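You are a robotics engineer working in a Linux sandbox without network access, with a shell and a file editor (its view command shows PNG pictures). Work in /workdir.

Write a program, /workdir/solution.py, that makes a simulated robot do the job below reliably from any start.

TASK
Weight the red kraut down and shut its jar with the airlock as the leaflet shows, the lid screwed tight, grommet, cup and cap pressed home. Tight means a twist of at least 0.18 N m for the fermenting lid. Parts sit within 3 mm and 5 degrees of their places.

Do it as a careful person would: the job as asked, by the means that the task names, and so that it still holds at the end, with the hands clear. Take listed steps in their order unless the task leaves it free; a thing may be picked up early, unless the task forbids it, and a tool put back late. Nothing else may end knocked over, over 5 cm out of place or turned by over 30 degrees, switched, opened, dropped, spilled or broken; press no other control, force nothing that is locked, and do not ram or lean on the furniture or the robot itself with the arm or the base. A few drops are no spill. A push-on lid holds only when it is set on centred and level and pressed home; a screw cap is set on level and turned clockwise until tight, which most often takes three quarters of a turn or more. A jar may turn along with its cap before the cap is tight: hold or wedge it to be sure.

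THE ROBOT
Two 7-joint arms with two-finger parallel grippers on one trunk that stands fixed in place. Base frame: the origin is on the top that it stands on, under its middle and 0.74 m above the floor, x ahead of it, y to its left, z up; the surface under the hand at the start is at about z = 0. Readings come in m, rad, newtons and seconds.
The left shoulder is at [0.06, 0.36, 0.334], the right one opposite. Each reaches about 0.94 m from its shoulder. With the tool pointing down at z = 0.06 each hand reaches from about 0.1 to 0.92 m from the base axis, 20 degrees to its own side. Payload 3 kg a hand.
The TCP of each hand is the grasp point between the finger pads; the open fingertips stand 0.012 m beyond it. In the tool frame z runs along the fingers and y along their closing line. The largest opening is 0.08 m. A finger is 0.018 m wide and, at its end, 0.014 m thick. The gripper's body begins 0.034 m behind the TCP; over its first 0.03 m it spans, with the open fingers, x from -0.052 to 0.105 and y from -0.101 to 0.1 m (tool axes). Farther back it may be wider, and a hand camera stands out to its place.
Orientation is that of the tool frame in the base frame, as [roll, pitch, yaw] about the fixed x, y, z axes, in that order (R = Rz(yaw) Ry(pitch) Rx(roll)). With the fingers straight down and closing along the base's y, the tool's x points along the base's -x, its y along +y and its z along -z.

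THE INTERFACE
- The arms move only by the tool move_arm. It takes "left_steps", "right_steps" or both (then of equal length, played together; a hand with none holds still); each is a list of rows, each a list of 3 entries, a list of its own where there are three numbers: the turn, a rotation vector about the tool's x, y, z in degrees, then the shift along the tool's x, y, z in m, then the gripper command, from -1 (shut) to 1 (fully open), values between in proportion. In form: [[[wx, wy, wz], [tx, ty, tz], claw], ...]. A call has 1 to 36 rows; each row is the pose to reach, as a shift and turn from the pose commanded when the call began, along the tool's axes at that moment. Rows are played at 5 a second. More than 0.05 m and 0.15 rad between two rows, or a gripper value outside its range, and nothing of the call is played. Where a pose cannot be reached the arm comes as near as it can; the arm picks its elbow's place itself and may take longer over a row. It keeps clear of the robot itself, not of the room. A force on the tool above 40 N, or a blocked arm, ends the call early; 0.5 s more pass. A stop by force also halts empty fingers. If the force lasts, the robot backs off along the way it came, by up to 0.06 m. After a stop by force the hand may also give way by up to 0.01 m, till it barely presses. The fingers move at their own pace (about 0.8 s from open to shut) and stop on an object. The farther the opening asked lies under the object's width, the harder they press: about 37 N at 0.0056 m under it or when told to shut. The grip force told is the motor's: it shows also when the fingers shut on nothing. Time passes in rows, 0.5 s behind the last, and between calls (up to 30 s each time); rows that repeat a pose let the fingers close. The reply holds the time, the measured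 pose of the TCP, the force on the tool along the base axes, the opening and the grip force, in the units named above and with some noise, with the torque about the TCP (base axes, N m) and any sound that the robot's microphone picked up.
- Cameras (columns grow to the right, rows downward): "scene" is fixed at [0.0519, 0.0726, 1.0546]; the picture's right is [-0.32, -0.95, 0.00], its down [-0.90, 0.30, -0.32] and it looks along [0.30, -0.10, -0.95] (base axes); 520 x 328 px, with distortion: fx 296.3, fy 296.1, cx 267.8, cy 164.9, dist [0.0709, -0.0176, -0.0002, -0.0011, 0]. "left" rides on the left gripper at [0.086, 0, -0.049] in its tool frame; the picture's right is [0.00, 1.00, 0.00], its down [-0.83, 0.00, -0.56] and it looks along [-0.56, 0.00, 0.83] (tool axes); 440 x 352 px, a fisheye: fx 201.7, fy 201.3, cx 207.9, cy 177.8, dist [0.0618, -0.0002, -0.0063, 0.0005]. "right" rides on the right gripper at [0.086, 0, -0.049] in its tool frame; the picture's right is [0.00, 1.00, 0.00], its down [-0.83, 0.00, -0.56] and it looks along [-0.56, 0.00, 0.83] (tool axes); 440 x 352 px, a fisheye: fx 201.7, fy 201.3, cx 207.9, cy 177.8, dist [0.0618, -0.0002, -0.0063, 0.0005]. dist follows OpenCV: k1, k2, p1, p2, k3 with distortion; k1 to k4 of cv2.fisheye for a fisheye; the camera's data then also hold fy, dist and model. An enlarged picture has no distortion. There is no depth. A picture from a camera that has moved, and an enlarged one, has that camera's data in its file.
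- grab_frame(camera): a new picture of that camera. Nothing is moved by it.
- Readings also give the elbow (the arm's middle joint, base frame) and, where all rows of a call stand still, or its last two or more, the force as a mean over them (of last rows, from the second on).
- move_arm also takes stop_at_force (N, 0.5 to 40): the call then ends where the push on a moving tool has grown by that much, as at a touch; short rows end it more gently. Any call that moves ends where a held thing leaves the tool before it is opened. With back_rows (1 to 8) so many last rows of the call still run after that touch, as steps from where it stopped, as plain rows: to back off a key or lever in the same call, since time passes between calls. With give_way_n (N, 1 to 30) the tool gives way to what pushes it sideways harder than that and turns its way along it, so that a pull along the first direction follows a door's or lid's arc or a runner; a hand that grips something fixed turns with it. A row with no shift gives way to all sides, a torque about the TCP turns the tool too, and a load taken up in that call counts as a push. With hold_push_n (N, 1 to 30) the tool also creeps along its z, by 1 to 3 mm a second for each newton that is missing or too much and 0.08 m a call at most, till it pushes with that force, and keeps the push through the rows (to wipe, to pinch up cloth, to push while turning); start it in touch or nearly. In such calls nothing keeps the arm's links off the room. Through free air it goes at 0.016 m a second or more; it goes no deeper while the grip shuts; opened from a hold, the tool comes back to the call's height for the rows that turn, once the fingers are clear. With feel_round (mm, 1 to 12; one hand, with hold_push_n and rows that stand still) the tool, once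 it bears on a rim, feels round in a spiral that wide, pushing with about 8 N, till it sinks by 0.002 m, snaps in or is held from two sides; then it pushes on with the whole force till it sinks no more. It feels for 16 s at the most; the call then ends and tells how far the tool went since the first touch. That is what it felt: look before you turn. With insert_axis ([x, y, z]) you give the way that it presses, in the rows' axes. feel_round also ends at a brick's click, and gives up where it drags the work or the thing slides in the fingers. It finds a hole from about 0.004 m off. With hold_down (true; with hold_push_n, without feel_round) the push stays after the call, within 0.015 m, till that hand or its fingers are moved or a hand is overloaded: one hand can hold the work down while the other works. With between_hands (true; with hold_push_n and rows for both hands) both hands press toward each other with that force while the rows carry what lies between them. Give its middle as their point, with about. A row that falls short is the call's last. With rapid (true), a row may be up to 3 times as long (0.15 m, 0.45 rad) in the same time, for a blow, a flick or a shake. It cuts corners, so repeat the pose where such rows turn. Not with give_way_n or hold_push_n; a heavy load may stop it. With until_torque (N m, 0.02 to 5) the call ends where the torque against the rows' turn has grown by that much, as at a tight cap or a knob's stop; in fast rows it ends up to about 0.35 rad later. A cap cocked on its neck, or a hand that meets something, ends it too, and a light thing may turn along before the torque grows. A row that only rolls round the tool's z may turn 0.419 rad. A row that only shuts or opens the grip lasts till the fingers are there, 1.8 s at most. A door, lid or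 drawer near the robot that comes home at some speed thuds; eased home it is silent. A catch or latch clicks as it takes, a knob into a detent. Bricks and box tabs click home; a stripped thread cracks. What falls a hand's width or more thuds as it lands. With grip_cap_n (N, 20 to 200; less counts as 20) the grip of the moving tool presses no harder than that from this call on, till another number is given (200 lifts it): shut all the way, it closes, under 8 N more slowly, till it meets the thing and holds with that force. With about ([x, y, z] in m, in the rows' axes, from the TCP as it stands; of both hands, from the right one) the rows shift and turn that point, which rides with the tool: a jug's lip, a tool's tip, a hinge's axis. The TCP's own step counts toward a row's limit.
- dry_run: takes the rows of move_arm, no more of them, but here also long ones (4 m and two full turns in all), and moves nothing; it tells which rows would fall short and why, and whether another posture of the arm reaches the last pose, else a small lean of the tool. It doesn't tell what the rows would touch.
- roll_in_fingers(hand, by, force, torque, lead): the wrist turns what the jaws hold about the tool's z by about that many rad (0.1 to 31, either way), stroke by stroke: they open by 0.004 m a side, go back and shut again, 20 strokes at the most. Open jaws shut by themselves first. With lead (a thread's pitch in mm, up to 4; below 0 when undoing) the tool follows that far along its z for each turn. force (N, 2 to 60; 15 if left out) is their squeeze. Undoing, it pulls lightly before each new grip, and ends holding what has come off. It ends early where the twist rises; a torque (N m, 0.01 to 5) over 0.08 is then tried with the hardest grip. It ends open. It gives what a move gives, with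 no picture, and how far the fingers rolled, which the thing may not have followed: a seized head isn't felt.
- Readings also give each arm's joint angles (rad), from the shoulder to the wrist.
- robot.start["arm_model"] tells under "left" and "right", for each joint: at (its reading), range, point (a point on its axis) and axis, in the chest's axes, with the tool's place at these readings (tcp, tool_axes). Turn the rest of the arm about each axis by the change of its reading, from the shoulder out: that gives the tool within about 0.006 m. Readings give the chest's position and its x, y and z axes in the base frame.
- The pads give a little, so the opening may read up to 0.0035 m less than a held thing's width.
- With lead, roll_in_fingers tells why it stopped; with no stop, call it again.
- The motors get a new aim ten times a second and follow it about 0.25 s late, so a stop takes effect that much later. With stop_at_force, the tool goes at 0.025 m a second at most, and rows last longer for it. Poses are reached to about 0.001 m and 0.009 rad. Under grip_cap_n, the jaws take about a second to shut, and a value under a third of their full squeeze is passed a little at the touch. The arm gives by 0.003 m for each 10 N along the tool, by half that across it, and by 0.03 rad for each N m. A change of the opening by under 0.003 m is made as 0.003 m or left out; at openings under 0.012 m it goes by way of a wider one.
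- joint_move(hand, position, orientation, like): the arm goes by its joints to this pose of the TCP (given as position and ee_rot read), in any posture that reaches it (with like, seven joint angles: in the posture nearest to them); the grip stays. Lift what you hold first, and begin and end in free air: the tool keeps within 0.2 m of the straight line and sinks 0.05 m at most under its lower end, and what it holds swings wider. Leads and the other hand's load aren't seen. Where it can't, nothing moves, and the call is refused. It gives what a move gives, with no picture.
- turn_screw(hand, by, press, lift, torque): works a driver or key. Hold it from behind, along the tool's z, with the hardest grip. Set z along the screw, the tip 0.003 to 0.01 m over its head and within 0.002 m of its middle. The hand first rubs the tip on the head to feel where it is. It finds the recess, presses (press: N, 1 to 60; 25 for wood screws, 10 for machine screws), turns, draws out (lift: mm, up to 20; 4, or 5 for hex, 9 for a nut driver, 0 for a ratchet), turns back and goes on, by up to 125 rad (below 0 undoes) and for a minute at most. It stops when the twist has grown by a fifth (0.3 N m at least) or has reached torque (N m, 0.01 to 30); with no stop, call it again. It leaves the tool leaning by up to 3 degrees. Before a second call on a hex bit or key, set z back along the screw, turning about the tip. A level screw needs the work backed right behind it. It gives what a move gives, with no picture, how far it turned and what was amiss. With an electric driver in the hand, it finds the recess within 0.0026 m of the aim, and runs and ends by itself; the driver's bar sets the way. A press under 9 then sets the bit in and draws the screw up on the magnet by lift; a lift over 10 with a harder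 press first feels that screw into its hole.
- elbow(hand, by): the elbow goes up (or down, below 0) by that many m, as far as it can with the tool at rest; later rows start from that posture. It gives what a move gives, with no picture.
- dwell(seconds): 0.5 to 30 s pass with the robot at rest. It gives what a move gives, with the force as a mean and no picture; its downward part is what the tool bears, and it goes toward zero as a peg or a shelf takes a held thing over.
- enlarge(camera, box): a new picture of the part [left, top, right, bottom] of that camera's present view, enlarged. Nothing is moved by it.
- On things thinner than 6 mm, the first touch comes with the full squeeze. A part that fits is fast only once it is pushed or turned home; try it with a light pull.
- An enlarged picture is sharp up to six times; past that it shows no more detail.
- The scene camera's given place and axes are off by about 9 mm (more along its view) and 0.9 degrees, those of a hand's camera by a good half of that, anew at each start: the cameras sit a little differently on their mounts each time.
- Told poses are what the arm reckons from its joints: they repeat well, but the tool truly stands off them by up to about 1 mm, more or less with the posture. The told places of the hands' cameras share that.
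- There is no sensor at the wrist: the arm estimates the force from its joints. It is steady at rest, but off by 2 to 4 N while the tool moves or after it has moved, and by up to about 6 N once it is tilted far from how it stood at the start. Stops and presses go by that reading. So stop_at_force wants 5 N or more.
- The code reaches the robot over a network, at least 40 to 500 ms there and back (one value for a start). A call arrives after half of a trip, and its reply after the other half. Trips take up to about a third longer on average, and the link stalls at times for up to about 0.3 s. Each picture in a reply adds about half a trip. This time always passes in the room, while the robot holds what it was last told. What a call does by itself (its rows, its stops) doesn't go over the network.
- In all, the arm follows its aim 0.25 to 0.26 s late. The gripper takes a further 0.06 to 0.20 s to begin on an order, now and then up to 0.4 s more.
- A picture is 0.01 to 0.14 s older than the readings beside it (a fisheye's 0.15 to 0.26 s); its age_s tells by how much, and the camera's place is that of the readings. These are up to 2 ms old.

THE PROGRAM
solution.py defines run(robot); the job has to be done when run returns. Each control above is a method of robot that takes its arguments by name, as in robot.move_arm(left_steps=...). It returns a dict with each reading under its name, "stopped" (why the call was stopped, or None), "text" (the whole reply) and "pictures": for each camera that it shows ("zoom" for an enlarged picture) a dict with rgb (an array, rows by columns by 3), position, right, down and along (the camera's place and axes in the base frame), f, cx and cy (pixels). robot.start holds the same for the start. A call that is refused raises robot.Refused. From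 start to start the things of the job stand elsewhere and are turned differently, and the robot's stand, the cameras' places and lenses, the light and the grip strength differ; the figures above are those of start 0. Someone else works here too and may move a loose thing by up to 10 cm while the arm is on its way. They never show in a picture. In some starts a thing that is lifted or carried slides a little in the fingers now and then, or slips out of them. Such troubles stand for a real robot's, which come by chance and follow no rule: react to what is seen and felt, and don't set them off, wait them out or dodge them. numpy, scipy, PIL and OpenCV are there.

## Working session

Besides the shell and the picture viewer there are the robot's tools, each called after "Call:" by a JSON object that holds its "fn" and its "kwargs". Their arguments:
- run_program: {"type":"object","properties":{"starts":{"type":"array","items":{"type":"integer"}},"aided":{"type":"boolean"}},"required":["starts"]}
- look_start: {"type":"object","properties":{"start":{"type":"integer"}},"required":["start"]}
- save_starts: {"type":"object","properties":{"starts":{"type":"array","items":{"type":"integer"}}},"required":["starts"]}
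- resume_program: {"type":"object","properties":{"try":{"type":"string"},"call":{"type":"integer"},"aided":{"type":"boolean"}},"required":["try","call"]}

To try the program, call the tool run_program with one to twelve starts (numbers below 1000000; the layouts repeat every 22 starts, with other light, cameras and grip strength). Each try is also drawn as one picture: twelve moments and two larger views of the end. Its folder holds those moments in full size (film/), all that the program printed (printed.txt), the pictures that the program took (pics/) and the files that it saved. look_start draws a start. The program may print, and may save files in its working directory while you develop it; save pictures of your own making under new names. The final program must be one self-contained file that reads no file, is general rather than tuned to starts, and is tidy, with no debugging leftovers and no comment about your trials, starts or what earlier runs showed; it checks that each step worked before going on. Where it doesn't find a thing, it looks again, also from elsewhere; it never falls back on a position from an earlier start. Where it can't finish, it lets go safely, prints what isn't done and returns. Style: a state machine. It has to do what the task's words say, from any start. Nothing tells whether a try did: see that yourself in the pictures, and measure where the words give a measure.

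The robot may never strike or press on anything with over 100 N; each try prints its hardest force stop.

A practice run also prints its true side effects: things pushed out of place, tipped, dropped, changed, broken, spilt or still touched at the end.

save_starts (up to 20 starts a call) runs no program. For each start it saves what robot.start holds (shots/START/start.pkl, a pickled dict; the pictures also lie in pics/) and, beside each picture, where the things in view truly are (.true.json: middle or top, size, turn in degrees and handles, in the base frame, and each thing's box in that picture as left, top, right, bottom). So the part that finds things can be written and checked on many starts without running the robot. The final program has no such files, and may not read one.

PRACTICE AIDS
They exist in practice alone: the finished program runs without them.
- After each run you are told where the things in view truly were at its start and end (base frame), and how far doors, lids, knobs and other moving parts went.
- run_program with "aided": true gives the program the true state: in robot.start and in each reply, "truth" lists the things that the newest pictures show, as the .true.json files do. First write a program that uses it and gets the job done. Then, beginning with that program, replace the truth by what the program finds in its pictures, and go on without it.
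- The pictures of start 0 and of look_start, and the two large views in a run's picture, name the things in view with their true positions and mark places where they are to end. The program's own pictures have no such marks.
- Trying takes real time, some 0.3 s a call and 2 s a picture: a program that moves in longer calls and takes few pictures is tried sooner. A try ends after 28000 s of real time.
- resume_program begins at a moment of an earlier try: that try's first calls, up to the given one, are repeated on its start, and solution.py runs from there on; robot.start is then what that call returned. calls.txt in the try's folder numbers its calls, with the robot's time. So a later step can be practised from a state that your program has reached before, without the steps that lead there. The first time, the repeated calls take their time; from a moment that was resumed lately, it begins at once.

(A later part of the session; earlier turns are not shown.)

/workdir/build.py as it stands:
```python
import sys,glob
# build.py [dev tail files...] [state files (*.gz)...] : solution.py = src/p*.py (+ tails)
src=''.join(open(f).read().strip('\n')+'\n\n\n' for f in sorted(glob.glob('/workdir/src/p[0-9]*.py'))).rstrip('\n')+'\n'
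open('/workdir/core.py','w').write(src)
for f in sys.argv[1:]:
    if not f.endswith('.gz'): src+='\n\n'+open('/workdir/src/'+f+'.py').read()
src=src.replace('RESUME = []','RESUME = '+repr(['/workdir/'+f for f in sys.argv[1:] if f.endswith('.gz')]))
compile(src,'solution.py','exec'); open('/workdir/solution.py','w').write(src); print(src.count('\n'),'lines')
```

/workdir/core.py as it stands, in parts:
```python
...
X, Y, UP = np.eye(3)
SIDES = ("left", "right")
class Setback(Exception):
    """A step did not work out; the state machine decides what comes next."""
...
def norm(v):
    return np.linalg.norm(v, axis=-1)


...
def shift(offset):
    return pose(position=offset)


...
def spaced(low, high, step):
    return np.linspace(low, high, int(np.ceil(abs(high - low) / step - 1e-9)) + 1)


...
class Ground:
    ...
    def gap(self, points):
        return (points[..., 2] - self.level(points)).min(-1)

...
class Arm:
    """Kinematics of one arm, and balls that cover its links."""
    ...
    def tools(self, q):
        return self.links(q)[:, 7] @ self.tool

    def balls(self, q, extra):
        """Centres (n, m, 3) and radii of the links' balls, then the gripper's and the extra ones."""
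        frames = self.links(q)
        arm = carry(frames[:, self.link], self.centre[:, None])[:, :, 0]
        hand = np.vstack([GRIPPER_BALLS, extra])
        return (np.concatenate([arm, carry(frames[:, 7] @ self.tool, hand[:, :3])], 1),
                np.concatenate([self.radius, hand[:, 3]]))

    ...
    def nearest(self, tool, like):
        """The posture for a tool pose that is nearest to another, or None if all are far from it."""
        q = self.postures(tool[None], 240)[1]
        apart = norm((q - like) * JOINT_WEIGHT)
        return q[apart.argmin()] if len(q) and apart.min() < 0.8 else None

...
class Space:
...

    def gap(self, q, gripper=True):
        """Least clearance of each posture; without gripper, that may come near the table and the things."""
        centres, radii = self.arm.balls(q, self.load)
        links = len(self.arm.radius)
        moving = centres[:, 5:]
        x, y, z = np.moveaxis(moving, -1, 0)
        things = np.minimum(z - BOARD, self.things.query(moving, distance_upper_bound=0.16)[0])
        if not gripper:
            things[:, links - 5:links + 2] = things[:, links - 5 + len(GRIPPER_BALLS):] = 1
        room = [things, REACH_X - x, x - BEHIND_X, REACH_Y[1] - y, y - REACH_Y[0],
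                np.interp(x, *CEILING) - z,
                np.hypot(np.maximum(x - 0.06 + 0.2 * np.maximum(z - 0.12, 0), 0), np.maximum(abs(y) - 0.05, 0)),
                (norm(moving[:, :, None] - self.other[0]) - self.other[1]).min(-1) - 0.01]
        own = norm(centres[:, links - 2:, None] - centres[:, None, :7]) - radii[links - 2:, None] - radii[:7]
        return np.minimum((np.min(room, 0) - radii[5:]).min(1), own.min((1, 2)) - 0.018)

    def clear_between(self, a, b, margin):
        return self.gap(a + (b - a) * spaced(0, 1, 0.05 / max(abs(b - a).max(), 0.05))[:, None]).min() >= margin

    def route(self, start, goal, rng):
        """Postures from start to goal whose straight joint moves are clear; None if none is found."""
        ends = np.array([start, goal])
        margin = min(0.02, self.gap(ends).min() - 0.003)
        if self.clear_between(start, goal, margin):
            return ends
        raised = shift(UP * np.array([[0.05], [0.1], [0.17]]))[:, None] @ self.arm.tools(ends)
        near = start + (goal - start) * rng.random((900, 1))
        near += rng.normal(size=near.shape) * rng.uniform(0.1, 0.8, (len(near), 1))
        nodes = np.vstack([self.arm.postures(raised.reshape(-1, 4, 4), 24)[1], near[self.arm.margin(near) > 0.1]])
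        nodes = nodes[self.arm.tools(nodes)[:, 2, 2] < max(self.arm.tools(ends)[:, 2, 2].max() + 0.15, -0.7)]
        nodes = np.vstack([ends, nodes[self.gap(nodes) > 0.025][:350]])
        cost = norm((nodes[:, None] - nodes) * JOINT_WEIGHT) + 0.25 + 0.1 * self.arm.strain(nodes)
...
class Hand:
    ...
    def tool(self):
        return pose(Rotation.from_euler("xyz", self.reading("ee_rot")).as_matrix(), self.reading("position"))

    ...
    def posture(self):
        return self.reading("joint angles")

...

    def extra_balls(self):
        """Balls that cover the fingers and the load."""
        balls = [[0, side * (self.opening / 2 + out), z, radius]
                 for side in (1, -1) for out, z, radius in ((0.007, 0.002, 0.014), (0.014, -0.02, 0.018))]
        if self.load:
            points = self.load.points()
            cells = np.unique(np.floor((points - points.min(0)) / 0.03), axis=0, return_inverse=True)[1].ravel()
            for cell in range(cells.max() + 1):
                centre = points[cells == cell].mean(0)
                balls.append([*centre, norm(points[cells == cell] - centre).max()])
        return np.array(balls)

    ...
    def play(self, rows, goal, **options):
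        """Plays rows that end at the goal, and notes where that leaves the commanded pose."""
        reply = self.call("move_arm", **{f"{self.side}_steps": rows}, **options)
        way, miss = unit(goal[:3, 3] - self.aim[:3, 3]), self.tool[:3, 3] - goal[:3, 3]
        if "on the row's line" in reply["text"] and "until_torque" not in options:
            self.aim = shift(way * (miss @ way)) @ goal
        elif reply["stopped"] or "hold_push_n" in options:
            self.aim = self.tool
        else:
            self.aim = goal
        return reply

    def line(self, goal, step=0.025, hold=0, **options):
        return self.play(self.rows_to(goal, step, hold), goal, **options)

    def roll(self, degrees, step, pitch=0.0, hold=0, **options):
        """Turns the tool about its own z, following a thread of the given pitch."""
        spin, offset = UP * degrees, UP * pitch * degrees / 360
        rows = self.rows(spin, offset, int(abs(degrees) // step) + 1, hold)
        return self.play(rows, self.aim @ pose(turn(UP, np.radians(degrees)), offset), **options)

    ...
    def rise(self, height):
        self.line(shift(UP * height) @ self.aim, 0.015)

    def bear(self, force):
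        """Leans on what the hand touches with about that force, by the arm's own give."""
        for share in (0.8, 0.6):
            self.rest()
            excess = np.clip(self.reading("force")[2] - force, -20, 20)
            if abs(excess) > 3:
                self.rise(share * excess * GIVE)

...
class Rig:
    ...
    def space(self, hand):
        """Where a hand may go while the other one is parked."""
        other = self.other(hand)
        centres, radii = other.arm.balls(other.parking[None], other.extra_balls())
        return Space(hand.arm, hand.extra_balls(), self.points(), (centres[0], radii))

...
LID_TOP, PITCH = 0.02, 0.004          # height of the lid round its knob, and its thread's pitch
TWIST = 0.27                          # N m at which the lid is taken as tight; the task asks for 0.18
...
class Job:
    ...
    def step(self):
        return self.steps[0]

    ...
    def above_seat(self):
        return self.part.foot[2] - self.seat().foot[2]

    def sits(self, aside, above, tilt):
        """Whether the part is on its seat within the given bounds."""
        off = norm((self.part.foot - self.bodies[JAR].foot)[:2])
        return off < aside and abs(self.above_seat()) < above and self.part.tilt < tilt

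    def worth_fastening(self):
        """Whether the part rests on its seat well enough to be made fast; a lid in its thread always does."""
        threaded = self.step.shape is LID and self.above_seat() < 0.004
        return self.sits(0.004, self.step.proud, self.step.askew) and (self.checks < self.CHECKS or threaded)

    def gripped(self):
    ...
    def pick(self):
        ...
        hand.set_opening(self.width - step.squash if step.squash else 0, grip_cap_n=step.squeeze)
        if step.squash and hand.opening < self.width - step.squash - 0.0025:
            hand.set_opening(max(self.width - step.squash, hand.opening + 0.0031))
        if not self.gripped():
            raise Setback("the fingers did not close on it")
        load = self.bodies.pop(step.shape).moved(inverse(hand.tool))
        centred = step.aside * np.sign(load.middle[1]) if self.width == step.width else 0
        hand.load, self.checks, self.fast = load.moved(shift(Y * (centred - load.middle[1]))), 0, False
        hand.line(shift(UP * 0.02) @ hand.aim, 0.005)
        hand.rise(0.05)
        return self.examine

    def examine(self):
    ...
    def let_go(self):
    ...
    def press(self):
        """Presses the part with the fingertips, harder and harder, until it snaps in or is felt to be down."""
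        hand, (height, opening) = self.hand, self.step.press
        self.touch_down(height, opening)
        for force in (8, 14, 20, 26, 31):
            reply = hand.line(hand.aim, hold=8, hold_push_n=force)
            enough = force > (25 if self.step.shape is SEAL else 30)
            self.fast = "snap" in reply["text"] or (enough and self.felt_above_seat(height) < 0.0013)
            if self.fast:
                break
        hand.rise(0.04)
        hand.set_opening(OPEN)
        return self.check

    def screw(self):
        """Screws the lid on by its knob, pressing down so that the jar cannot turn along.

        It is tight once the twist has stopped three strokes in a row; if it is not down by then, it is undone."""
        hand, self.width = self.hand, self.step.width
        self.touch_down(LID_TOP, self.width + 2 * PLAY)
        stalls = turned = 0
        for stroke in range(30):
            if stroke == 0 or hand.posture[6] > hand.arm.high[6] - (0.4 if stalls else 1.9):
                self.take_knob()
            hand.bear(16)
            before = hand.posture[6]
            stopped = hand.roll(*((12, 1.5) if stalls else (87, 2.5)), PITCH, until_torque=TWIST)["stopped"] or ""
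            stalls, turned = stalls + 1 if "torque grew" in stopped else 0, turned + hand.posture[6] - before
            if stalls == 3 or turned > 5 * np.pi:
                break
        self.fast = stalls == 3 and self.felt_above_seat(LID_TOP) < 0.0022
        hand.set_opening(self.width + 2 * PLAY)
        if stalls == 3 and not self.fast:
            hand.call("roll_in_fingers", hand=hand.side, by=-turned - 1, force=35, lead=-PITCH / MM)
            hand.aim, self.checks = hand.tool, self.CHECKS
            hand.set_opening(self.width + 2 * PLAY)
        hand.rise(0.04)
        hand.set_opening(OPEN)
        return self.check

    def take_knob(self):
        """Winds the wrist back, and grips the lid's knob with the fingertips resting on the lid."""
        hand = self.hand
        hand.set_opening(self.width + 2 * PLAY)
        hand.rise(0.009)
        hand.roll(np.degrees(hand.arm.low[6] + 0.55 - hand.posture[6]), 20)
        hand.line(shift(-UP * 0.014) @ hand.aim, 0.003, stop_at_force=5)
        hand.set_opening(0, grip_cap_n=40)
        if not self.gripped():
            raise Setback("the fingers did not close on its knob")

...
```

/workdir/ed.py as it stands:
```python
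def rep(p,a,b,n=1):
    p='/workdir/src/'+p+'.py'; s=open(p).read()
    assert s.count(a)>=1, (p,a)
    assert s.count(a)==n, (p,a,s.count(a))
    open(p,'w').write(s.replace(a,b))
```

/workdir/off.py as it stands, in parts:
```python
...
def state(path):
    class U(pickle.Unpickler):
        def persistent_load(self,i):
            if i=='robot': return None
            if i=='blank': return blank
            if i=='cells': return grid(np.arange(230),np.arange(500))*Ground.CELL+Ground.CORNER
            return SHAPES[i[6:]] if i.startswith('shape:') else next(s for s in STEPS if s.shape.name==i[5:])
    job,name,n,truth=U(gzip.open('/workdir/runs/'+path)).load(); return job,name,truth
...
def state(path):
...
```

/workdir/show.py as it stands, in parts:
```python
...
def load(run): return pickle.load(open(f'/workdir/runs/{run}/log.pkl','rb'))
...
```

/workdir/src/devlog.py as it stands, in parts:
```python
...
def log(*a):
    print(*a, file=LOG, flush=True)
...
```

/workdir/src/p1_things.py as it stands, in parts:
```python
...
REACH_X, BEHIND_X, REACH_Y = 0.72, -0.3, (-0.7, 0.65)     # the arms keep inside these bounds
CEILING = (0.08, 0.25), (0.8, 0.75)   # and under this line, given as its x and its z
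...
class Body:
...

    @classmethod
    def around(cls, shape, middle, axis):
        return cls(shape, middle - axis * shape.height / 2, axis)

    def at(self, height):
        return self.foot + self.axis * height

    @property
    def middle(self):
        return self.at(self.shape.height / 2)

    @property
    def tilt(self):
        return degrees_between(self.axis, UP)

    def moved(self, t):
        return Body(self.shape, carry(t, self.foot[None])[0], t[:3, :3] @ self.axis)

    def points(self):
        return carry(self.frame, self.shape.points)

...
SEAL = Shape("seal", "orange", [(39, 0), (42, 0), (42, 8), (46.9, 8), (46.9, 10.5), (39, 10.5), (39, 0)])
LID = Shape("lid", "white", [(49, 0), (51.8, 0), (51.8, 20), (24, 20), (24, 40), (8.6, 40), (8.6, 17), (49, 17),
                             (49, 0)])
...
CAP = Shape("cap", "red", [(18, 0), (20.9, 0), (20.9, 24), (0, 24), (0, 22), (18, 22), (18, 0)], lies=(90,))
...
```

```bash
cd /workdir && sed -n '/== pick cap/,$p' runs/026_start12/log.txt | grep "join\|== \|leant" | cut -c1-250 | head -40; ls runs/026_start12 runs/026_start12/film; grep "truth" runs/026_start12/log.txt | tail -1
```

```text
== pick cap cpu92 
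  #800 t1081 l join position=[0.379, -0.074, 0.098] -> [379.4 -74.3  98.2] F[-0.3  1.1 -1.2] Tz0.04 w79.7 g0 dq 0.00 q[ 0.3  0.4  0.6  2.2 -0.5  0.6 -0.3] 
  #807 t1088 l move 7r [0. 0. 0.] [ 0.  0. 30.] c49 stop_at_force=8 -> [380.5 -77.8  31.8] F[ 0.4  1.1 -2. ] Tz-0.12 w48.6 g0 the left forearm leant on something, up to 29 N
== note cap cpu95 the fingers met something on the way
== recover cap cpu95 
  #808 t1090 l move 4r [0. 0. 0.] [ -0.6  -0.  -60. ] c49 -> [379.7 -74.2  87.4] F[ 0.3  0.7 -1.5] Tz-0.15 w48.6 g0 the left forearm leant on something, up to 31 N | hardest press of base, trunk or arm so far: 31 N
== find cap cpu95 
  #810 t1093 l join position=[0.368, -0.094, 0.169] -> [367.6 -93.6 168.7] F[-0.9  0.6  0.7] Tz-0.24 w79.7 g0 dq 0.00 q[ 0.6  0.4  0.5  2.  -0.6  1.1 -0.6] hardest press of base, trunk or arm so far: 31 N
  #813 t1098 l join position=[0.377, -0.074, 0.108] -> [377.5 -73.7 108.2] F[ 0.1  0.7 -0.1] Tz0.08 w79.7 g0 dq 0.03 q[ 0.6  0.4  0.4  2.3 -0.2  0.6  0.9] hardest press of base, trunk or arm so far: 31 N
== pick cap cpu97 
  #817 t1107 l join position=[0.341, -0.132, 0.135] -> [ 340.8 -132.3  135. ] F[-0.6  0.  -1.4] Tz0.00 w79.7 g0 dq 0.00 q[ 0.4  0.4  0.7  2.2 -0.4  0.6 -0.7] hardest press of base, trunk or arm so far: 31 N
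  #818 t1110 l join position=[0.361, -0.104, 0.116] -> [ 361.4 -103.6  115.1] F[ 1.   0.7 -0.9] Tz0.08 w79.7 g0 dq 0.02 q[ 0.3  0.5  0.7  2.2 -0.5  0.6 -2. ] hardest press of base, trunk or arm so far: 31 N
  #819 t1113 l join position=[0.379, -0.075, 0.098] -> [379.3 -74.8  98.5] F[-0.4  1.1  0. ] Tz0.12 w79.7 g0 dq 0.02 q[ 0.2  0.5  0.7  2.2 -0.6  0.6 -3.3] hardest press of base, trunk or arm so far: 31 N
  #826 t1120 l move 6r [0. 0. 0.] [ 0. -0. 30.] c49 stop_at_force=8 -> [380.2 -79.7  35.3] F[-0.1  0.5 -0.2] Tz-0.09 w48.6 g0 the left forearm leant on something, up to 43 N | hardest press of base, trunk or arm so far: 42 N | stopped in row 6 (left 
== note cap cpu101 the fingers met something on the way
== recover cap cpu101 
  #827 t1122 l move 5r [0. 0. 0.] [ -0.1  -0.4 -60. ] c49 -> [379.8 -78.9  94.6] F[ 0.2  0.  -1.4] Tz-0.13 w48.6 g0 the left forearm leant on something, up to 4 N | hardest press of base, trunk or arm so far: 42 N
== find cap cpu101 
  #829 t1126 l join position=[0.372, -0.082, 0.12] -> [372.6 -81.8 120.5] F[-0.4  2.7 -0.5] Tz-0.31 w79.7 g0 dq 0.02 q[ 0.4  0.4  0.6  2.2 -0.6  0.8 -2.1] hardest press of base, trunk or arm so far: 42 N
  #830 t1129 l join position=[0.364, -0.09, 0.169] -> [364.1 -89.9 168.8] F[-1.4  0.1  0. ] Tz-0.29 w79.7 g0 dq 0.01 q[ 0.6  0.3  0.5  2.1 -0.7  1.  -0.8] hardest press of base, trunk or arm so far: 42 N
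  #833 t1134 l join position=[0.377, -0.074, 0.107] -> [377.5 -73.  106.9] F[ 0.   0.9 -1. ] Tz-0.03 w79.7 g0 dq 0.02 q[ 0.6  0.4  0.3  2.3 -0.2  0.5  0.6] hardest press of base, trunk or arm so far: 42 N
== pick cap cpu103 
  #837 t1142 l join position=[0.435, -0.046, 0.102] -> [434.9 -46.2 101.9] F[-0.1  1.1 -1.3] Tz-0.12 w79.7 g0 dq 0.02 q[ 0.4  0.4  0.4  2.2 -0.3  0.5 -0.8] hardest press of base, trunk or arm so far: 42 N
  #838 t1145 l join position=[0.406, -0.061, 0.097] -> [405.9 -60.9  97.4] F[0.9 0.9 0.1] Tz-0.06 w79.7 g0 dq 0.02 q[ 0.3  0.4  0.5  2.2 -0.4  0.5 -1.8] hardest press of base, trunk or arm so far: 42 N
  #839 t1147 l join position=[0.379, -0.075, 0.098] -> [379.  -74.5  97.8] F[ 0.8  1.  -0.3] Tz-0.02 w79.7 g0 dq 0.03 q[ 0.2  0.5  0.7  2.2 -0.5  0.6 -2.9] hardest press of base, trunk or arm so far: 42 N
  #846 t1154 l move 6r [0. 0. 0.] [-0.  0. 30.] c49 stop_at_force=8 -> [380.7 -78.4  33. ] F[-0.1  1.1 -0.7] Tz0.13 w48.6 g0 the left forearm leant on something, up to 45 N | hardest press of base, trunk or arm so far: 45 N | stopped in row 6 (left h
== note cap cpu107 the fingers met something on the way
== recover cap cpu107 
== find cap cpu107 
  #849 t1161 l join position=[0.407, -0.062, 0.119] -> [407.  -61.5 118.7] F[ 0.2  0.4 -0.9] Tz0.02 w79.7 g0 dq 0.01 q[ 0.3  0.5  0.5  2.1 -0.2  0.8 -1.1] hardest press of base, trunk or arm so far: 45 N
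  #850 t1164 l join position=[0.402, -0.075, 0.169] -> [401.8 -74.2 168.9] F[ 2.2  1.5 -0.6] Tz-0.11 w79.7 g0 dq 0.03 q[0.5 0.4 0.4 2.  0.2 1.1 0.7] hardest press of base, trunk or arm so far: 45 N
  #853 t1169 l join position=[0.401, -0.068, 0.132] -> [401.1 -68.3 131.6] F[-0.6  0.2 -0.2] Tz0.20 w79.7 g0 dq 0.03 q[ 0.5  0.4  0.4  2.1 -0.   0.8 -0.4] hardest press of base, trunk or arm so far: 45 N
  #854 t1171 l join position=[0.381, -0.074, 0.109] -> [381.1 -73.3 109. ] F[ 1.   0.7 -0.7] Tz-0.05 w79.7 g0 dq 0.01 q[ 0.5  0.4  0.4  2.3 -0.3  0.6 -1.5] hardest press of base, trunk or arm so far: 45 N
== pick cap cpu110 
  #858 t1180 l join position=[0.38, -0.074, 0.098] -> [380.2 -74.4  98.4] F[0.7 0.9 0.2] Tz0.10 w79.7 g0 dq 0.01 q[ 0.3  0.5  0.6  2.2 -0.5  0.6 -2.6] hardest press of base, trunk or arm so far: 45 N
  #865 t1187 l move 7r [0. 0. 0.] [ 0.  0. 30.] c49 stop_at_force=8 -> [380.4 -76.2  30.5] F[-0.1  1.6  0.1] Tz0.20 w48.6 g0 the left forearm leant on something, up to 15 N | hardest press of base, trunk or arm so far: 45 N
  #866 t1189 l move 3r [0. 0. 0.] [0. 0. 0.] c0 grip_cap_n=20 -> [379.6 -75.5  29.3] F[ 0.3  1.4 -0.2] Tz0.27 w41.6 g18 the left forearm leant on something, up to 17 N | hardest press of base, trunk or arm so far: 45 N
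  #867 t1190 l move 4r [0. 0. 0.] [ -0.1   0.  -20. ] c0 -> [379.7 -74.6  48.3] F[ 0.   1.3 -2.1] Tz-0.12 w41.6 g19 the left forearm leant on something, up to 13 N | hardest press of base, trunk or arm so far: 45 N
== examine cap cpu114 
== set_on cap cpu114 
runs/026_start12:
calls.txt
film
film.png
log.pkl
log.txt
pics
printed.txt
solution.py
state_110.gz
state_127.gz
state_136.gz
state_143.gz
state_156.gz
state_173.gz
state_181.gz
state_195.gz
state_203.gz
state_210.gz
state_225.gz
state_233.gz
state_246.gz
state_262.gz
state_271.gz
state_388.gz
state_39.gz
state_401.gz
state_47.gz
state_521.gz
state_532.gz
state_569.gz
state_579.gz
state_589.gz
state_601.gz
state_608.gz
state_62.gz
state_621.gz
state_637.gz
state_647.gz
state_661.gz
state_672.gz
state_682.gz
state_695.gz
state_712.gz
state_721.gz
state_734.gz
state_744.gz
state_754.gz
state_767.gz
state_783.gz
state_79.gz
state_791.gz
state_799.gz
state_809.gz
state_816.gz
state_828.gz
state_836.gz
state_848.gz
state_857.gz
state_870.gz
state_887.gz
state_89.gz
state_897.gz
state_911.gz
state_97.gz

runs/026_start12/film:
00_0s.png
01_33s.png
02_93s.png
03_135s.png
04_218s.png
05_302s.png
06_462s.png
07_632s.png
08_782s.png
09_916s.png
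10_1130s.png
11_1261s.png
   truth jar:[265.  41.  61.]t0y-85.0 packing disc:[264.  41. 103.]t0y-143.0 weight:[264.  41. 106.]t0y-87.0 seal:[265.  42. 119.]t0y-175.0 bell:[264.  43. 191.]t0y-108.0 lid:[265.  41. 128.]t0y85.0 grommet:[265.  41. 148.]t0y-114.0 cup:[265.  41. 174.]t0y-41.0
```

```bash
cd /workdir && cat off.py && cat > /tmp/t2.py <<'E'
import sys; sys.path.insert(0,'/workdir')
from off import *
job,name,truth=state('026_start12/state_816.gz')
hand=job.rig.hands[0]
import pickle
L=pickle.load(open('runs/026_start12/log.pkl','rb'))
for side,q0,like,q in L['hops']:
    if q is not None and norm(hand.arm.tools(q[None])[0,:3,3]-[0.379,-0.0745,0.098])<0.003:
        t=hand.arm.tools(q[None])[0]
        for dz in (0,0.04,0.066):
            qq=hand.arm.nearest(shift(-UP*dz)@t,q)
            c,r=hand.arm.balls(qq[None],hand.extra_balls())
            d=cKDTree(job.rig.points(CAP)).query(c[0])[0]-r
            print(dz, qq.round(2), (d[5:17]*1e3).round(0), 'gap',job.rig.space(hand).gap(qq[None],False))
        print((c[0,:17]*1e3).round(0))
E
python3 /tmp/t2.py
```

```text
"""Offline helpers: load a saved job state with the current core."""
import sys,gzip,pickle,numpy as np
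sys.path.insert(0,'/workdir')
import core
from core import *
np.set_printoptions(precision=1, suppress=True, linewidth=200)
SHAPES={s.name:s for s in (JAR,STAND,*PARTS)}
def blank(name): return getattr(core,name).__new__(getattr(core,name))
def state(path):
    class U(pickle.Unpickler):
        def persistent_load(self,i):
            if i=='robot': return None
            if i=='blank': return blank
            if i=='cells': return grid(np.arange(230),np.arange(500))*Ground.CELL+Ground.CORNER
            return SHAPES[i[6:]] if i.startswith('shape:') else next(s for s in STEPS if s.shape.name==i[5:])
    job,name,n,truth=U(gzip.open('/workdir/runs/'+path)).load(); return job,name,truth
_state=state
def state(path):
    job,name,truth=_state(path)
    for h in job.rig.hands:
        if not hasattr(h,'parking'):
            if h is job.rig.busy:
                i,q=h.arm.postures(pose(pointing_down(0,15),[0.33,h.outward*0.47,0.38])[None],60); h.parking=q[h.arm.strain(q).argmin()]
            else: h.parking=h.posture
            g=job.lookout.ground
            if g and h is job.rig.busy:
                inward=cv2.distanceTransform(np.uint8(cv2.erode(g.heights,np.ones((3,3)))>2*BOARD),cv2.DIST_L2,3)*g.CELL
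                g.heights=cv2.dilate(np.minimum(cv2.erode(g.heights,np.ones((3,3))),2*BOARD+1.2*inward),np.ones((3,3)))
                job.rig.fixtures=np.vstack([job.lookout.leaflet.points(),g.points()])
    return job,name,truth
0 [ 0.3  0.4  0.6  2.2 -0.5  0.6 -0.3] [336. 362. 395. 371. 375. 312. 239. 218. 174. 117.  68.  38.] gap [0.1]
0.04 [ 0.3  0.6  0.6  2.2 -0.6  0.5 -0.2] [327. 346. 375. 343. 350. 283. 210. 196. 158. 106.  46.  30.] gap [0.]
0.066 [ 0.4  0.6  0.5  2.2 -0.7  0.5 -0.2] [320. 335. 361. 324. 333. 263. 191. 182. 147. 102.  35.  25.] gap [0.]
[[ 60. 360.  64.]
 [ 60. 360. 144.]
 [ 60. 360. 224.]
 [ 38. 304. 334.]
 [ 82. 416. 334.]
 [116. 338. 419.]
 [157. 322. 480.]
 [197. 307. 540.]
 [237. 202. 563.]
 [306. 269. 535.]
 [338. 153. 511.]
 [355. 116. 436.]
 [419.  95. 375.]
 [440.  63. 307.]
 [437.  26. 239.]
 [363.  14. 238.]
 [309. -74.  98.]]
0 [ 0.2  0.5  0.8  2.2 -0.6  0.6 -3.3] [336. 361. 395. 371. 373. 313. 241. 224. 183. 129.  75.  78.] gap [0.1]
0.04 [ 0.2  0.6  0.7  2.2 -0.7  0.6 -3.3] [327. 346. 375. 344. 349. 285. 213. 202. 156. 116.  53.  58.] gap [0.1]
0.066 [ 0.2  0.7  0.6  2.2 -0.8  0.6 -3.2] [321. 336. 361. 325. 333. 266. 195. 186. 139. 100.  43.  45.] gap [0.]
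[[ 60. 360.  64.]
 [ 60. 360. 144.]
 [ 60. 360. 224.]
 [ 45. 302. 334.]
 [ 75. 418. 334.]
 [123. 344. 415.]
 [169. 332. 475.]
 [213. 321. 532.]
 [257. 218. 558.]
 [322. 286. 521.]
 [356. 169. 503.]
 [370. 126. 431.]
 [433.  96. 372.]
 [452.  58. 306.]
 [446.  18. 240.]
 [371.  12. 240.]
 [449. -75.  98.]]
0 [ 0.2  0.5  0.7  2.2 -0.5  0.6 -2.9] [336. 361. 394. 370. 373. 312. 239. 221. 178. 123.  71.  85.] gap [0.1]
0.04 [ 0.3  0.6  0.6  2.2 -0.6  0.5 -2.8] [327. 346. 374. 343. 349. 283. 211. 198. 161. 110.  49.  65.] gap [0.]
0.066 [ 0.3  0.6  0.6  2.2 -0.7  0.5 -2.8] [320. 335. 360. 323. 332. 264. 192. 184. 144. 103.  39.  52.] gap [0.]
[[ 60. 360.  64.]
 [ 60. 360. 144.]
 [ 60. 360. 224.]
 [ 41. 303. 334.]
 [ 79. 417. 334.]
 [119. 340. 417.]
 [162. 326. 478.]
 [204. 312. 536.]
 [246. 208. 561.]
 [313. 276. 529.]
 [346. 159. 508.]
 [362. 120. 433.]
 [426.  96. 373.]
 [446.  61. 305.]
 [441.  23. 238.]
 [367.  12. 238.]
 [440. -39.  97.]]
0 [ 0.3  0.5  0.6  2.2 -0.5  0.6 -2.6] [336. 361. 395. 370. 374. 312. 239. 219. 176. 120.  71.  83.] gap [0.1]
0.04 [ 0.3  0.6  0.6  2.2 -0.6  0.5 -2.5] [327. 346. 375. 343. 349. 283. 210. 196. 158. 107.  48.  77.] gap [0.]
0.066 [ 0.4  0.6  0.5  2.2 -0.6  0.5 -2.5] [320. 335. 360. 323. 332. 263. 191. 182. 148. 103.  37.  64.] gap [0.]
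[[ 60. 360.  64.]
 [ 60. 360. 144.]
 [ 60. 360. 224.]
 [ 39. 304. 334.]
 [ 81. 416. 334.]
 [117. 338. 418.]
 [158. 322. 480.]
 [198. 307. 539.]
 [238. 202. 563.]
 [306. 270. 534.]
 [339. 153. 511.]
 [356. 116. 436.]
 [421.  96. 374.]
 [442.  64. 306.]
 [438.  27. 238.]
 [365.  13. 239.]
 [426. -20.  97.]]
```

View /workdir/runs/026_start12/film/10_1130s.png

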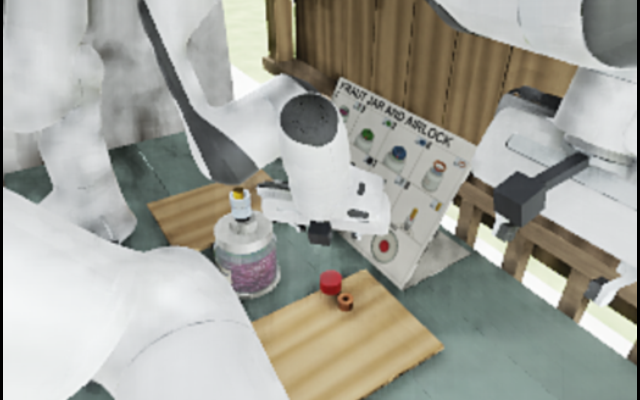

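```bash
cd /workdir && python3 - <<'E'
import pickle, numpy as np
np.set_printoptions(precision=3,suppress=True)
s=pickle.load(open('shots/0/start.pkl','rb'))
for side in ('left','right'):
    m=s['arm_model'][side]; print(side, m['at'])
    for p,a in zip(m['point'],m['axis']): print('  ',np.array(p),np.array(a))
E
ls
```

```text
left [0.26459, 0.33144, 0.06929, 1.61146, -0.02478, 1.19904, 0.33894]
   [0.06 0.36 0.  ] [ 0.  0. -1.]
   [0.06 0.36 0.  ] [0.262 0.965 0.   ]
   [0.159 0.333 0.299] [-0.314  0.085 -0.946]
   [0.233 0.307 0.272] [ 0.324  0.946 -0.022]
   [0.599 0.18  0.21 ] [-0.879  0.31   0.363]
   [0.599 0.18  0.21 ] [0.333 0.943 0.001]
   [0.682 0.151 0.103] [-0.001 -0.     1.   ]
right [-0.16005, -0.41923, -0.01536, 2.36859, -0.00681, 1.19189, -0.17104]
   [ 0.06 -0.36  0.  ] [0. 0. 1.]
   [ 0.06 -0.36  0.  ] [0.159 0.987 0.   ]
   [-0.067 -0.34   0.289] [-0.402  0.065  0.913]
   [ 0.007 -0.353  0.322] [0.173 0.985 0.006]
   [ 0.389 -0.419  0.257] [ 0.915 -0.159 -0.37 ]
   [ 0.389 -0.419  0.257] [0.171 0.985 0.   ]
   [ 0.475 -0.434  0.15 ] [ 0. -0. -1.]
build.py
core.py
data.py
ed.py
geo.py
lg
mock.py
mont.py
off.py
pics
runs
shots
show.py
solution.py
sq
src
src_bak_019
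src_bak_025
start0
v
```

View /workdir/start0/pics/000_scene.png

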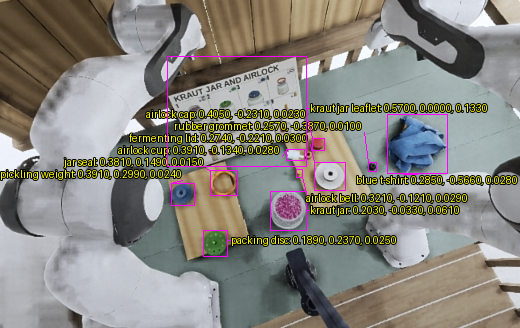

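```bash
cd /workdir && cat ed.py && python3 - <<'E'
import sys; sys.path.insert(0,'/workdir')
from ed import rep
rep('p3_arm', """    + [[0, 0, -120, 52], [0, 55, -122, 38], [0, 0, -165, 52], [0, 0, -207, 55], [0, 0, -243, 50]])""",
 """    + [[0, 0, -120, 52], [0, 55, -122, 38], [0, -55, -122, 38], [0, 0, -165, 52], [0, 0, -207, 55], [0, 0, -243, 50]])""")
rep('p3_arm', """        hinge = self.axis
""", """        hinge = self.axis * (-1 if side == "left" else 1)       # the left arm is the right one's mirror image
""")
E
python3 build.py devlog && cat > /tmp/t3.py <<'E'
import sys; sys.path.insert(0,'/workdir')
from off import *
import cv2
ims=[]
for n in (0,5):
    s=pickle.load(open(f'shots/{n}/start.pkl','rb'))
    p=s['pictures']['scene']; im=cv2.resize(p['rgb'][...,::-1],None,fx=2,fy=2,interpolation=cv2.INTER_CUBIC).copy()
    for side in SIDES:
        arm=Arm(side,s); c,r=arm.balls(np.array(s[side+'_joint angles'])[None],np.zeros((0,4)))
        for cc,rr in zip(c[0],r):
            d=cc-p['position']; x,y,z=d@p['right'],d@p['down'],d@p['along']
            k=1+0.0709*((x/z)**2+(y/z)**2)
            cv2.circle(im,(int(2*(p['f']*x/z*k+p['cx'])),int(2*(p['f']*y/z*k+p['cy']))),int(2*p['f']*rr/z),(0,0,255),1)
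    ims.append(im)
cv2.imwrite('v/m.png',np.vstack(ims))
E
python3 /tmp/t3.py
```

```text
def rep(p,a,b,n=1):
    p='/workdir/src/'+p+'.py'; s=open(p).read()
    assert s.count(a)>=1, (p,a)
    assert s.count(a)==n, (p,a,s.count(a))
    open(p,'w').write(s.replace(a,b))
1990 lines
```

View /workdir/v/m.png

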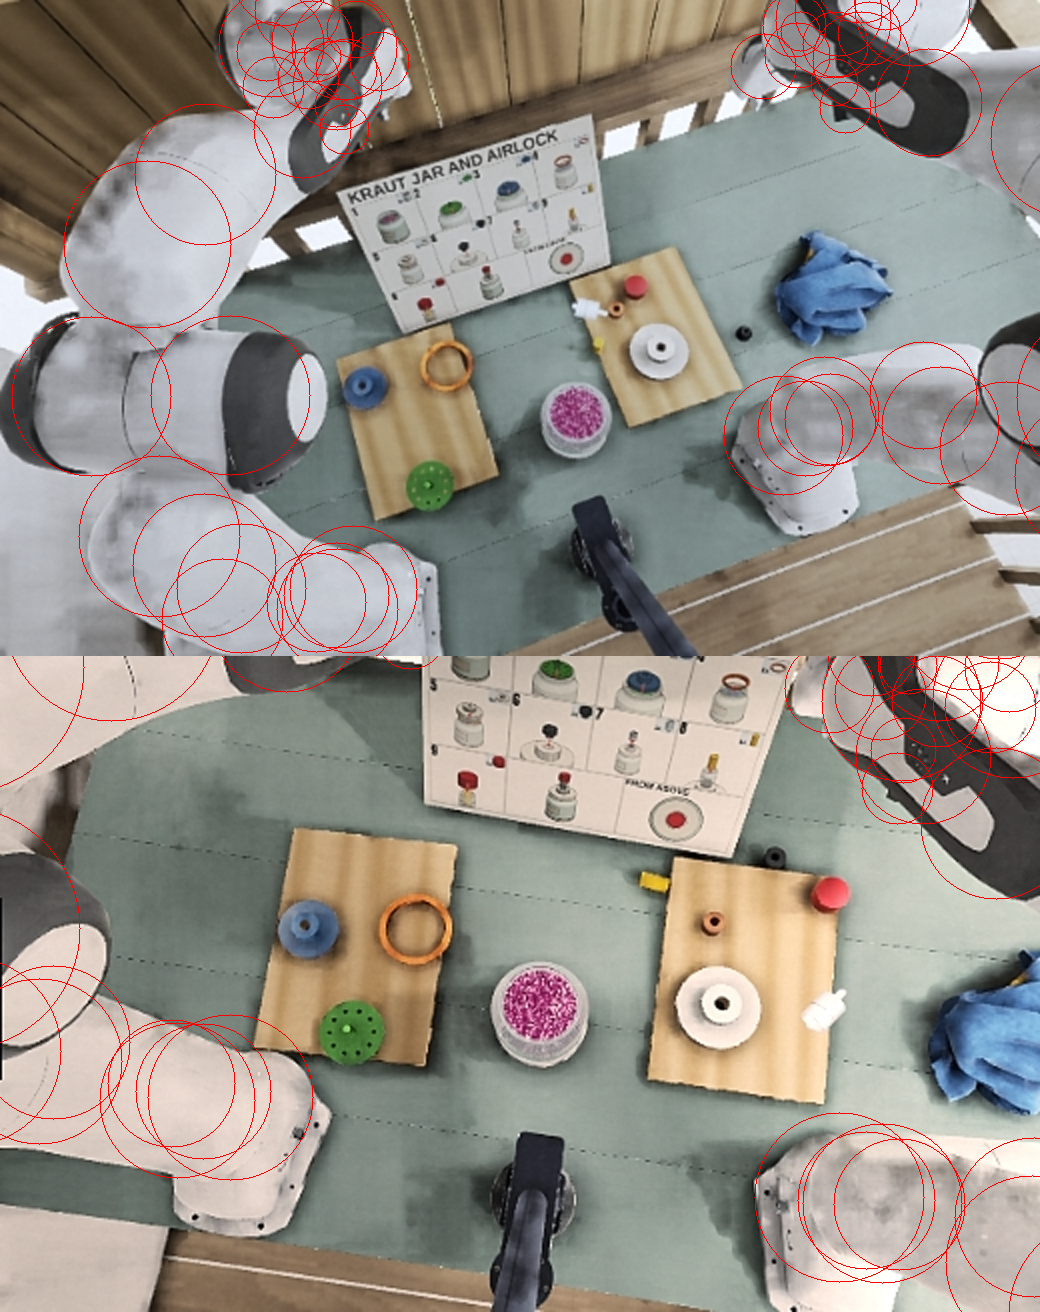

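```bash
cd /workdir && sed -i 's/for cc,rr in zip(c\[0\],r):/for cc,rr in zip(c[0,8:16],r[8:16]):/; s/for n in (0,5)/for n in (0,)/; s/(0,0,255),1)/(0,0,255),2)/' /tmp/t3.py && python3 /tmp/t3.py && echo ok
```

```text
ok
```

View /workdir/v/m.png

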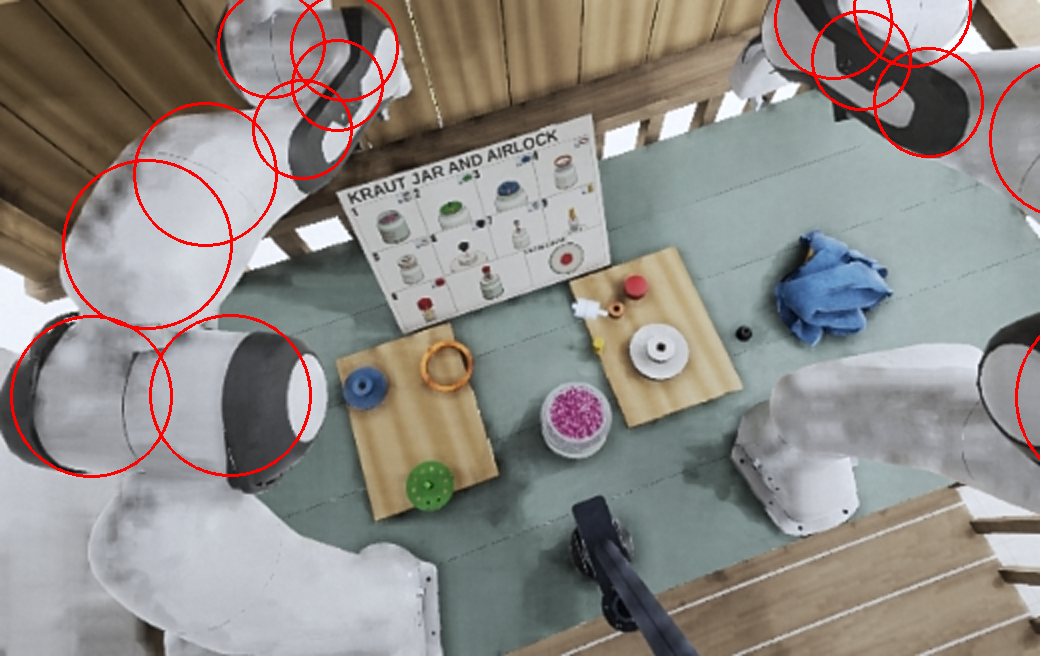

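```bash
cd /workdir && python3 - <<'E'
import sys; sys.path.insert(0,'/workdir')
from ed import rep
rep('p3_arm', """        hinge = self.axis * (-1 if side == "left" else 1)       # the left arm is the right one's mirror image
""", """        self.sense = round(self.axis[6] @ self.tool[:3, 2])     # -1 for the arm that is the other's mirror image
        hinge = self.sense * self.axis
""")
rep('p3_arm', '''    def gap(self, q, gripper=True):
        """Least clearance of each posture; without gripper, that may come near the table and the things."""
''', '''    def gaps(self, q, gripper=True):
        """For each posture, the balls' clearances from the things, from the room and from their own arm.

        Without gripper, that may come near the table and the things."""
''')
rep('p3_arm', """        room = [things, REACH_X - x, x - BEHIND_X, REACH_Y[1] - y, y - REACH_Y[0],
                np.interp(x, *CEILING) - z,
""", """        room = [REACH_X - x, x - BEHIND_X, REACH_Y[1] - y, y - REACH_Y[0], np.interp(x, *CEILING) - z,
""")
rep('p3_arm', """        return np.minimum((np.min(room, 0) - radii[5:]).min(1), own.min((1, 2)) - 0.018)

    def clear_between(self, a, b, margin):
        return self.gap(a + (b - a) * spaced(0, 1, 0.05 / max(abs(b - a).max(), 0.05))[:, None]).min() >= margin
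""", """        return np.hstack([things - radii[5:], np.min(room, 0) - radii[5:], own.min(2) - 0.018])

    def gap(self, q, gripper=True):
        return self.gaps(q, gripper).min(1)

    def clear_between(self, a, b, margin):
        return (self.gaps(a + (b - a) * spaced(0, 1, 0.05 / max(abs(b - a).max(), 0.05))[:, None]) >= margin).all()
""")
rep('p3_arm', """        margin = min(0.02, self.gap(ends).min() - 0.003)
""", """        least = self.gaps(ends).min(0) - 0.003
        margin = np.minimum(least, np.clip(least.min(), 0.004, 0.02))
""")
rep('p4_hand', """        elif reply["stopped"] or "hold_push_n" in options:""", """        elif reply["stopped"] or "hold_push_n" in options or "out of reach" in reply["text"]:""")
rep('p4_hand', """    def extra_balls(self):""", '''    @property
    def roll_room(self):
        """How far (rad) the wrist can still roll clockwise, and how far back."""
        return (self.arm.high[6] - self.posture[6], self.posture[6] - self.arm.low[6])[::self.arm.sense]

    def extra_balls(self):''')
rep('p7_job', """            if stroke == 0 or hand.posture[6] > hand.arm.high[6] - (0.4 if stalls else 1.9):
                self.take_knob()
            hand.bear(16)
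            before = hand.posture[6]
            stopped = hand.roll(*((12, 1.5) if stalls else (87, 2.5)), PITCH, until_torque=TWIST)["stopped"] or ""
            stalls, turned = stalls + 1 if "torque grew" in stopped else 0, turned + hand.posture[6] - before
""", """            if stroke == 0 or hand.roll_room[0] < (0.4 if stalls else 1.9):
                self.take_knob()
            hand.bear(16)
            room = hand.roll_room[0]
            told = hand.roll(*((12, 1.5) if stalls else (87, 2.5)), PITCH, until_torque=TWIST)["text"]
            if "out of reach" in told:
                raise Setback("the wrist does not turn any further")
            stalls, turned = stalls + 1 if "torque grew" in told else 0, turned + room - hand.roll_room[0]
""")
rep('p7_job', "hand.roll(np.degrees(hand.arm.low[6] + 0.55 - hand.posture[6]), 20)", "hand.roll(np.degrees(0.55 - hand.roll_room[1]), 20)")
rep('p7_job', """        for force in (8, 14, 20, 26, 31):
            reply = hand.line(hand.aim, hold=8, hold_push_n=force)
            enough = force > (25 if self.step.shape is SEAL else 30)
""", """        for force in (8, 14, 20, 26, 30):
            reply = hand.line(hand.aim, hold=8, hold_push_n=force)
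            enough = force >= (26 if self.step.shape is SEAL else 30)
""")
rep('p7_job', '''        """Whether the part rests on its seat well enough to be made fast; a lid in its thread always does."""
        threaded = self.step.shape is LID and self.above_seat() < 0.004
        return self.sits(0.004, self.step.proud, self.step.askew) and (self.checks < self.CHECKS or threaded)
''', '''        """Whether the part rests on its seat well enough to be made fast."""
        return self.sits(0.004, self.step.proud, self.step.askew) and self.checks < self.CHECKS
''')
rep('p7_job', """        hand.line(shift(UP * 0.02) @ hand.aim, 0.005)
        hand.rise(0.05)
        return self.examine
""", """        if hand.line(shift(UP * 0.02) @ hand.aim, 0.002, stop_at_force=11)["stopped"]:
            hand.line(goal, 0.002)
            self.let_go()
            raise Setback("it is stuck where it is")
        hand.rise(0.05)
        return self.examine
""")
E
python3 build.py devlog; sed -n '650,712p' runs/026_start17/log.txt | ./sq 200 | grep -v " join " | head -30; grep -h "torque grew" runs/025_start5/log.txt | cut -c1-400 | head -2; grep -h -A3 "== examine weight" runs/026_start*/log.txt | head -3; grep -h -B2 "== examine weight" runs/026_start*/log.txt | grep move | ./sq 130 | head
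```

```text
2005 lines
== find grommet cpu88 
 F89 measure lid v[132, 133, 134, 135, 136, 137] foot [261.6 -3.9 108.3] tilt 0.2 moved [ 1.1 0.2 -0.7] 0.2deg q0.66 o0.77 err [ 0.6 0.2 -0.7] tilt 0 
 F90 identify grommet v[138] foot [ 351.1 -510.4 22.8] tilt 93.9 moved [ 4.1 -0.4 7.8] 93.9deg q0.59 o0.28 err [ 80.8 -510.1 -126.9] tilt 0 margin 33
 F91 identify grommet v[138] foot [ 382.1 -537.8 19.3] tilt 107.3 moved [ 5.1 14.2 4.3] 107.3deg q0.69 o0.32 err [ 111.6 -533.8 -132.7] tilt 0 margin 134
 F92 identify grommet v[139, 138] foot [ 347.3 -560.4 20.7] tilt 87.5 moved [-25.2 -22.6 14.3] 87.5deg q0.53 o0.23 err [ 95.5 -552.3 -127.9] tilt 0 margin 36
 F93 identify grommet v[139, 141, 138] foot [ 363.6 -565.9 16.6] tilt 60.3 moved [ 7.2 -9.5 5.5] 60.3deg q0.33 o0.26 err [ 108.3 -555.3 -127.4] tilt 0 margin 18
 F94 identify grommet v[148] foot [ 257.5 -443.6 19.2] tilt 105.9 moved [-17.5 6.4 4.2] 105.9deg q0.50 o0.42 err [ 5. -444. -132.5] tilt 0 margin 40
 #969 left joint_move REFUSED joint_move was refused: it found no way there; nothing moved [1.08, 0.75, 0.08, 1.68, -0.45, 0.37, 1.17] [1.26, 1.05, 0.14, 1.05, -0.22, 0.89, 0.4]
 #971 left joint_move REFUSED joint_move was refused: it found no way there; nothing moved [1.13, 1.0, 0.28, 1.22, -0.6, 0.77, -0.31] [1.18, 1.24, 0.48, 0.75, -0.75, 1.16, -1.78]
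 #972 left joint_move REFUSED joint_move was refused: it found no way there; nothing moved [1.13, 1.0, 0.28, 1.22, -0.6, 0.77, -0.31] [1.13, 1.02, 0.28, 1.17, -0.46, 0.76, -1.65]
 #973 left joint_move REFUSED joint_move was refused: it found no way there; nothing moved [1.13, 1.0, 0.28, 1.22, -0.6, 0.77, -0.31] [1.15, 1.02, 0.27, 1.17, -0.5, 0.78, -1.49]
 F95 identify grommet v[149, 148] foot [ 273.4 -444.6 22.3] tilt 87.7 moved [ 7.4 3.4 15.8] 87.7deg q0.42 o0.37 err [ 10.2 -450.3 -126.3] tilt 0 margin 20
 F96 identify grommet v[149, 151, 148] foot [ 267.6 -444. 18.9] tilt 87.4 moved [-3.7 10.3 6.3] 87.4deg q0.45 o0.36 err [ 4.7 -449.8 -129.6] tilt 0 margin 59
 F97 identify grommet v[152] foot [ 340.4 -500.8 -3. ] tilt 5.3 moved [-12.6 18.2 -18. ] 5.3deg q0.45 o0.43 err [ 79.7 -497.7 -142. ] tilt 0 margin 38
 F98 identify grommet v[153, 152] foot [ 350.8 -487.2 3.7] tilt 46.6 moved [10.2 14.5 6.8] 46.6deg q0.38 o0.47 err [ 83.5 -486.6 -138.4] tilt 0 margin 15
 F99 identify grommet v[153, 155, 152] foot [ 330.9 -513.1 9.8] tilt 49.6 moved [-13.6 -22.4 9.2] 49.6deg q0.32 o0.33 err [ 76.4 -505.1 -132.7] tilt 0 margin 15
 F100 identify grommet v[156] foot [ 306.1 -471.5 -0.4] tilt 9.5 moved [ 1.1 -6.5 -15.4] 9.5deg q0.57 o0.38 err [ 46.6 -466.9 -139.5] tilt 0 margin 41
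 F101 identify grommet v[157, 156] foot [ 305. -466.6 28.2] tilt 173.0 moved [-2.6 4.3 28.7] 173.0deg q0.42 o0.31 err [ 43. -461.9 -130.8] tilt 0 margin 10
 F102 identify grommet v[157, 159, 156] foot [ 299.4 -483. 10. ] tilt 88.1 moved [ -4.6 -17.1 1.8] 88.1deg q0.48 o0.22 err [ 39.5 -469.1 -138.7] tilt 0 margin 21
== note grommet cpu132 no camera can be aimed at the grommet
  #324 t482 r move 35r [ 0.  0. 87.] [0. 0. 1.] c0 until_torque=0.27 -> [218.5  24.4 140.4] F[-1.7 -1.4  1.3] Tz-0.08 w47.7 g34 stopped in row 12 (right hand): the torque grew by the amount asked; the commanded pose is now the measured one
  #327 t486 r move 35r [ 0.  0. 87.] [0. 0. 1.] c0 until_torque=0.27 -> [218.5  24.4 140.4] F[-0.5 -0.3  1.9] Tz0.01 w47.7 g34 stopped in row 2 (right hand): the torque grew by the amount asked; the commanded pose is now the measured one
== examine weight cpu21 
   F13 measure weight v[25] foot [392.  299.6  80.3] tilt 0.1 moved [ 0.1  0.1 -0.1] 0.1deg q0.97 o0.79 err [0.9 0.6 0.3] tilt 0 
== set_on weight cpu21 
 #110 t141 r move 5r [ 0. 0. -20.] c0 -> [391.4 299.3 55.4] F[-0.8 0.5 -4.5] Tz0.07 w33.6 g37 
 #111 t142 r move 4r [ 0. 0. -50.] c0 -> [391.5 299. 105.8] F[-1.6 -0.4 -1.3] Tz-0.01 w33.6 g36 
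 #131 t210 r move 4r [ -8.2 -0. -18.3] c0 -> [249.4 428.8 49. ] F[-0.5 0.8 -3.3] Tz0.10 w33.3 g37 
 #132 t212 r move 4r [-20.4 -0.1 -45.7] c0 -> [248.5 429.5 98.6] F[-0.6 1.5 -2.4] Tz0.18 w33.3 g38 
 #123 t158 r move 5r [ -2.7 -0. -19.8] c0 -> [268. 337. 57.3] F[ 0.7 0.6 -1.6] Tz-0.01 w33.3 g28 
 #124 t159 r move 4r [ -6.9 -0. -49.5] c0 -> [267.8 337.4 107.1] F[ 1.7 0.9 -4.1] Tz-0.03 w33.3 g28 
 #124 t181 r move 5r [ 0. -0. -20.] c0 -> [269.1 216.1 55.8] F[-0.3 0.5 -1.3] Tz-0.05 w32.9 g41 
 #125 t183 r move 4r [ 0.1 -0. -50. ] c0 -> [268.4 216.2 105.8] F[-0.7 1.1 -1.6] Tz-0.05 w32.9 g41 
 #107 t143 r move 5r [ -2.8 -0. -19.8] c0 -> [344.4 351.6 56.7] F[ 1. 1.2 -1.8] Tz-0.08 w33.3 g37 
 #108 t144 r move 4r [ -7. -0. -49.5] c0 -> [344.6 351.5 107.1] F[ 0.2 2. -2.2] Tz-0.19 w33.3 g38 
```

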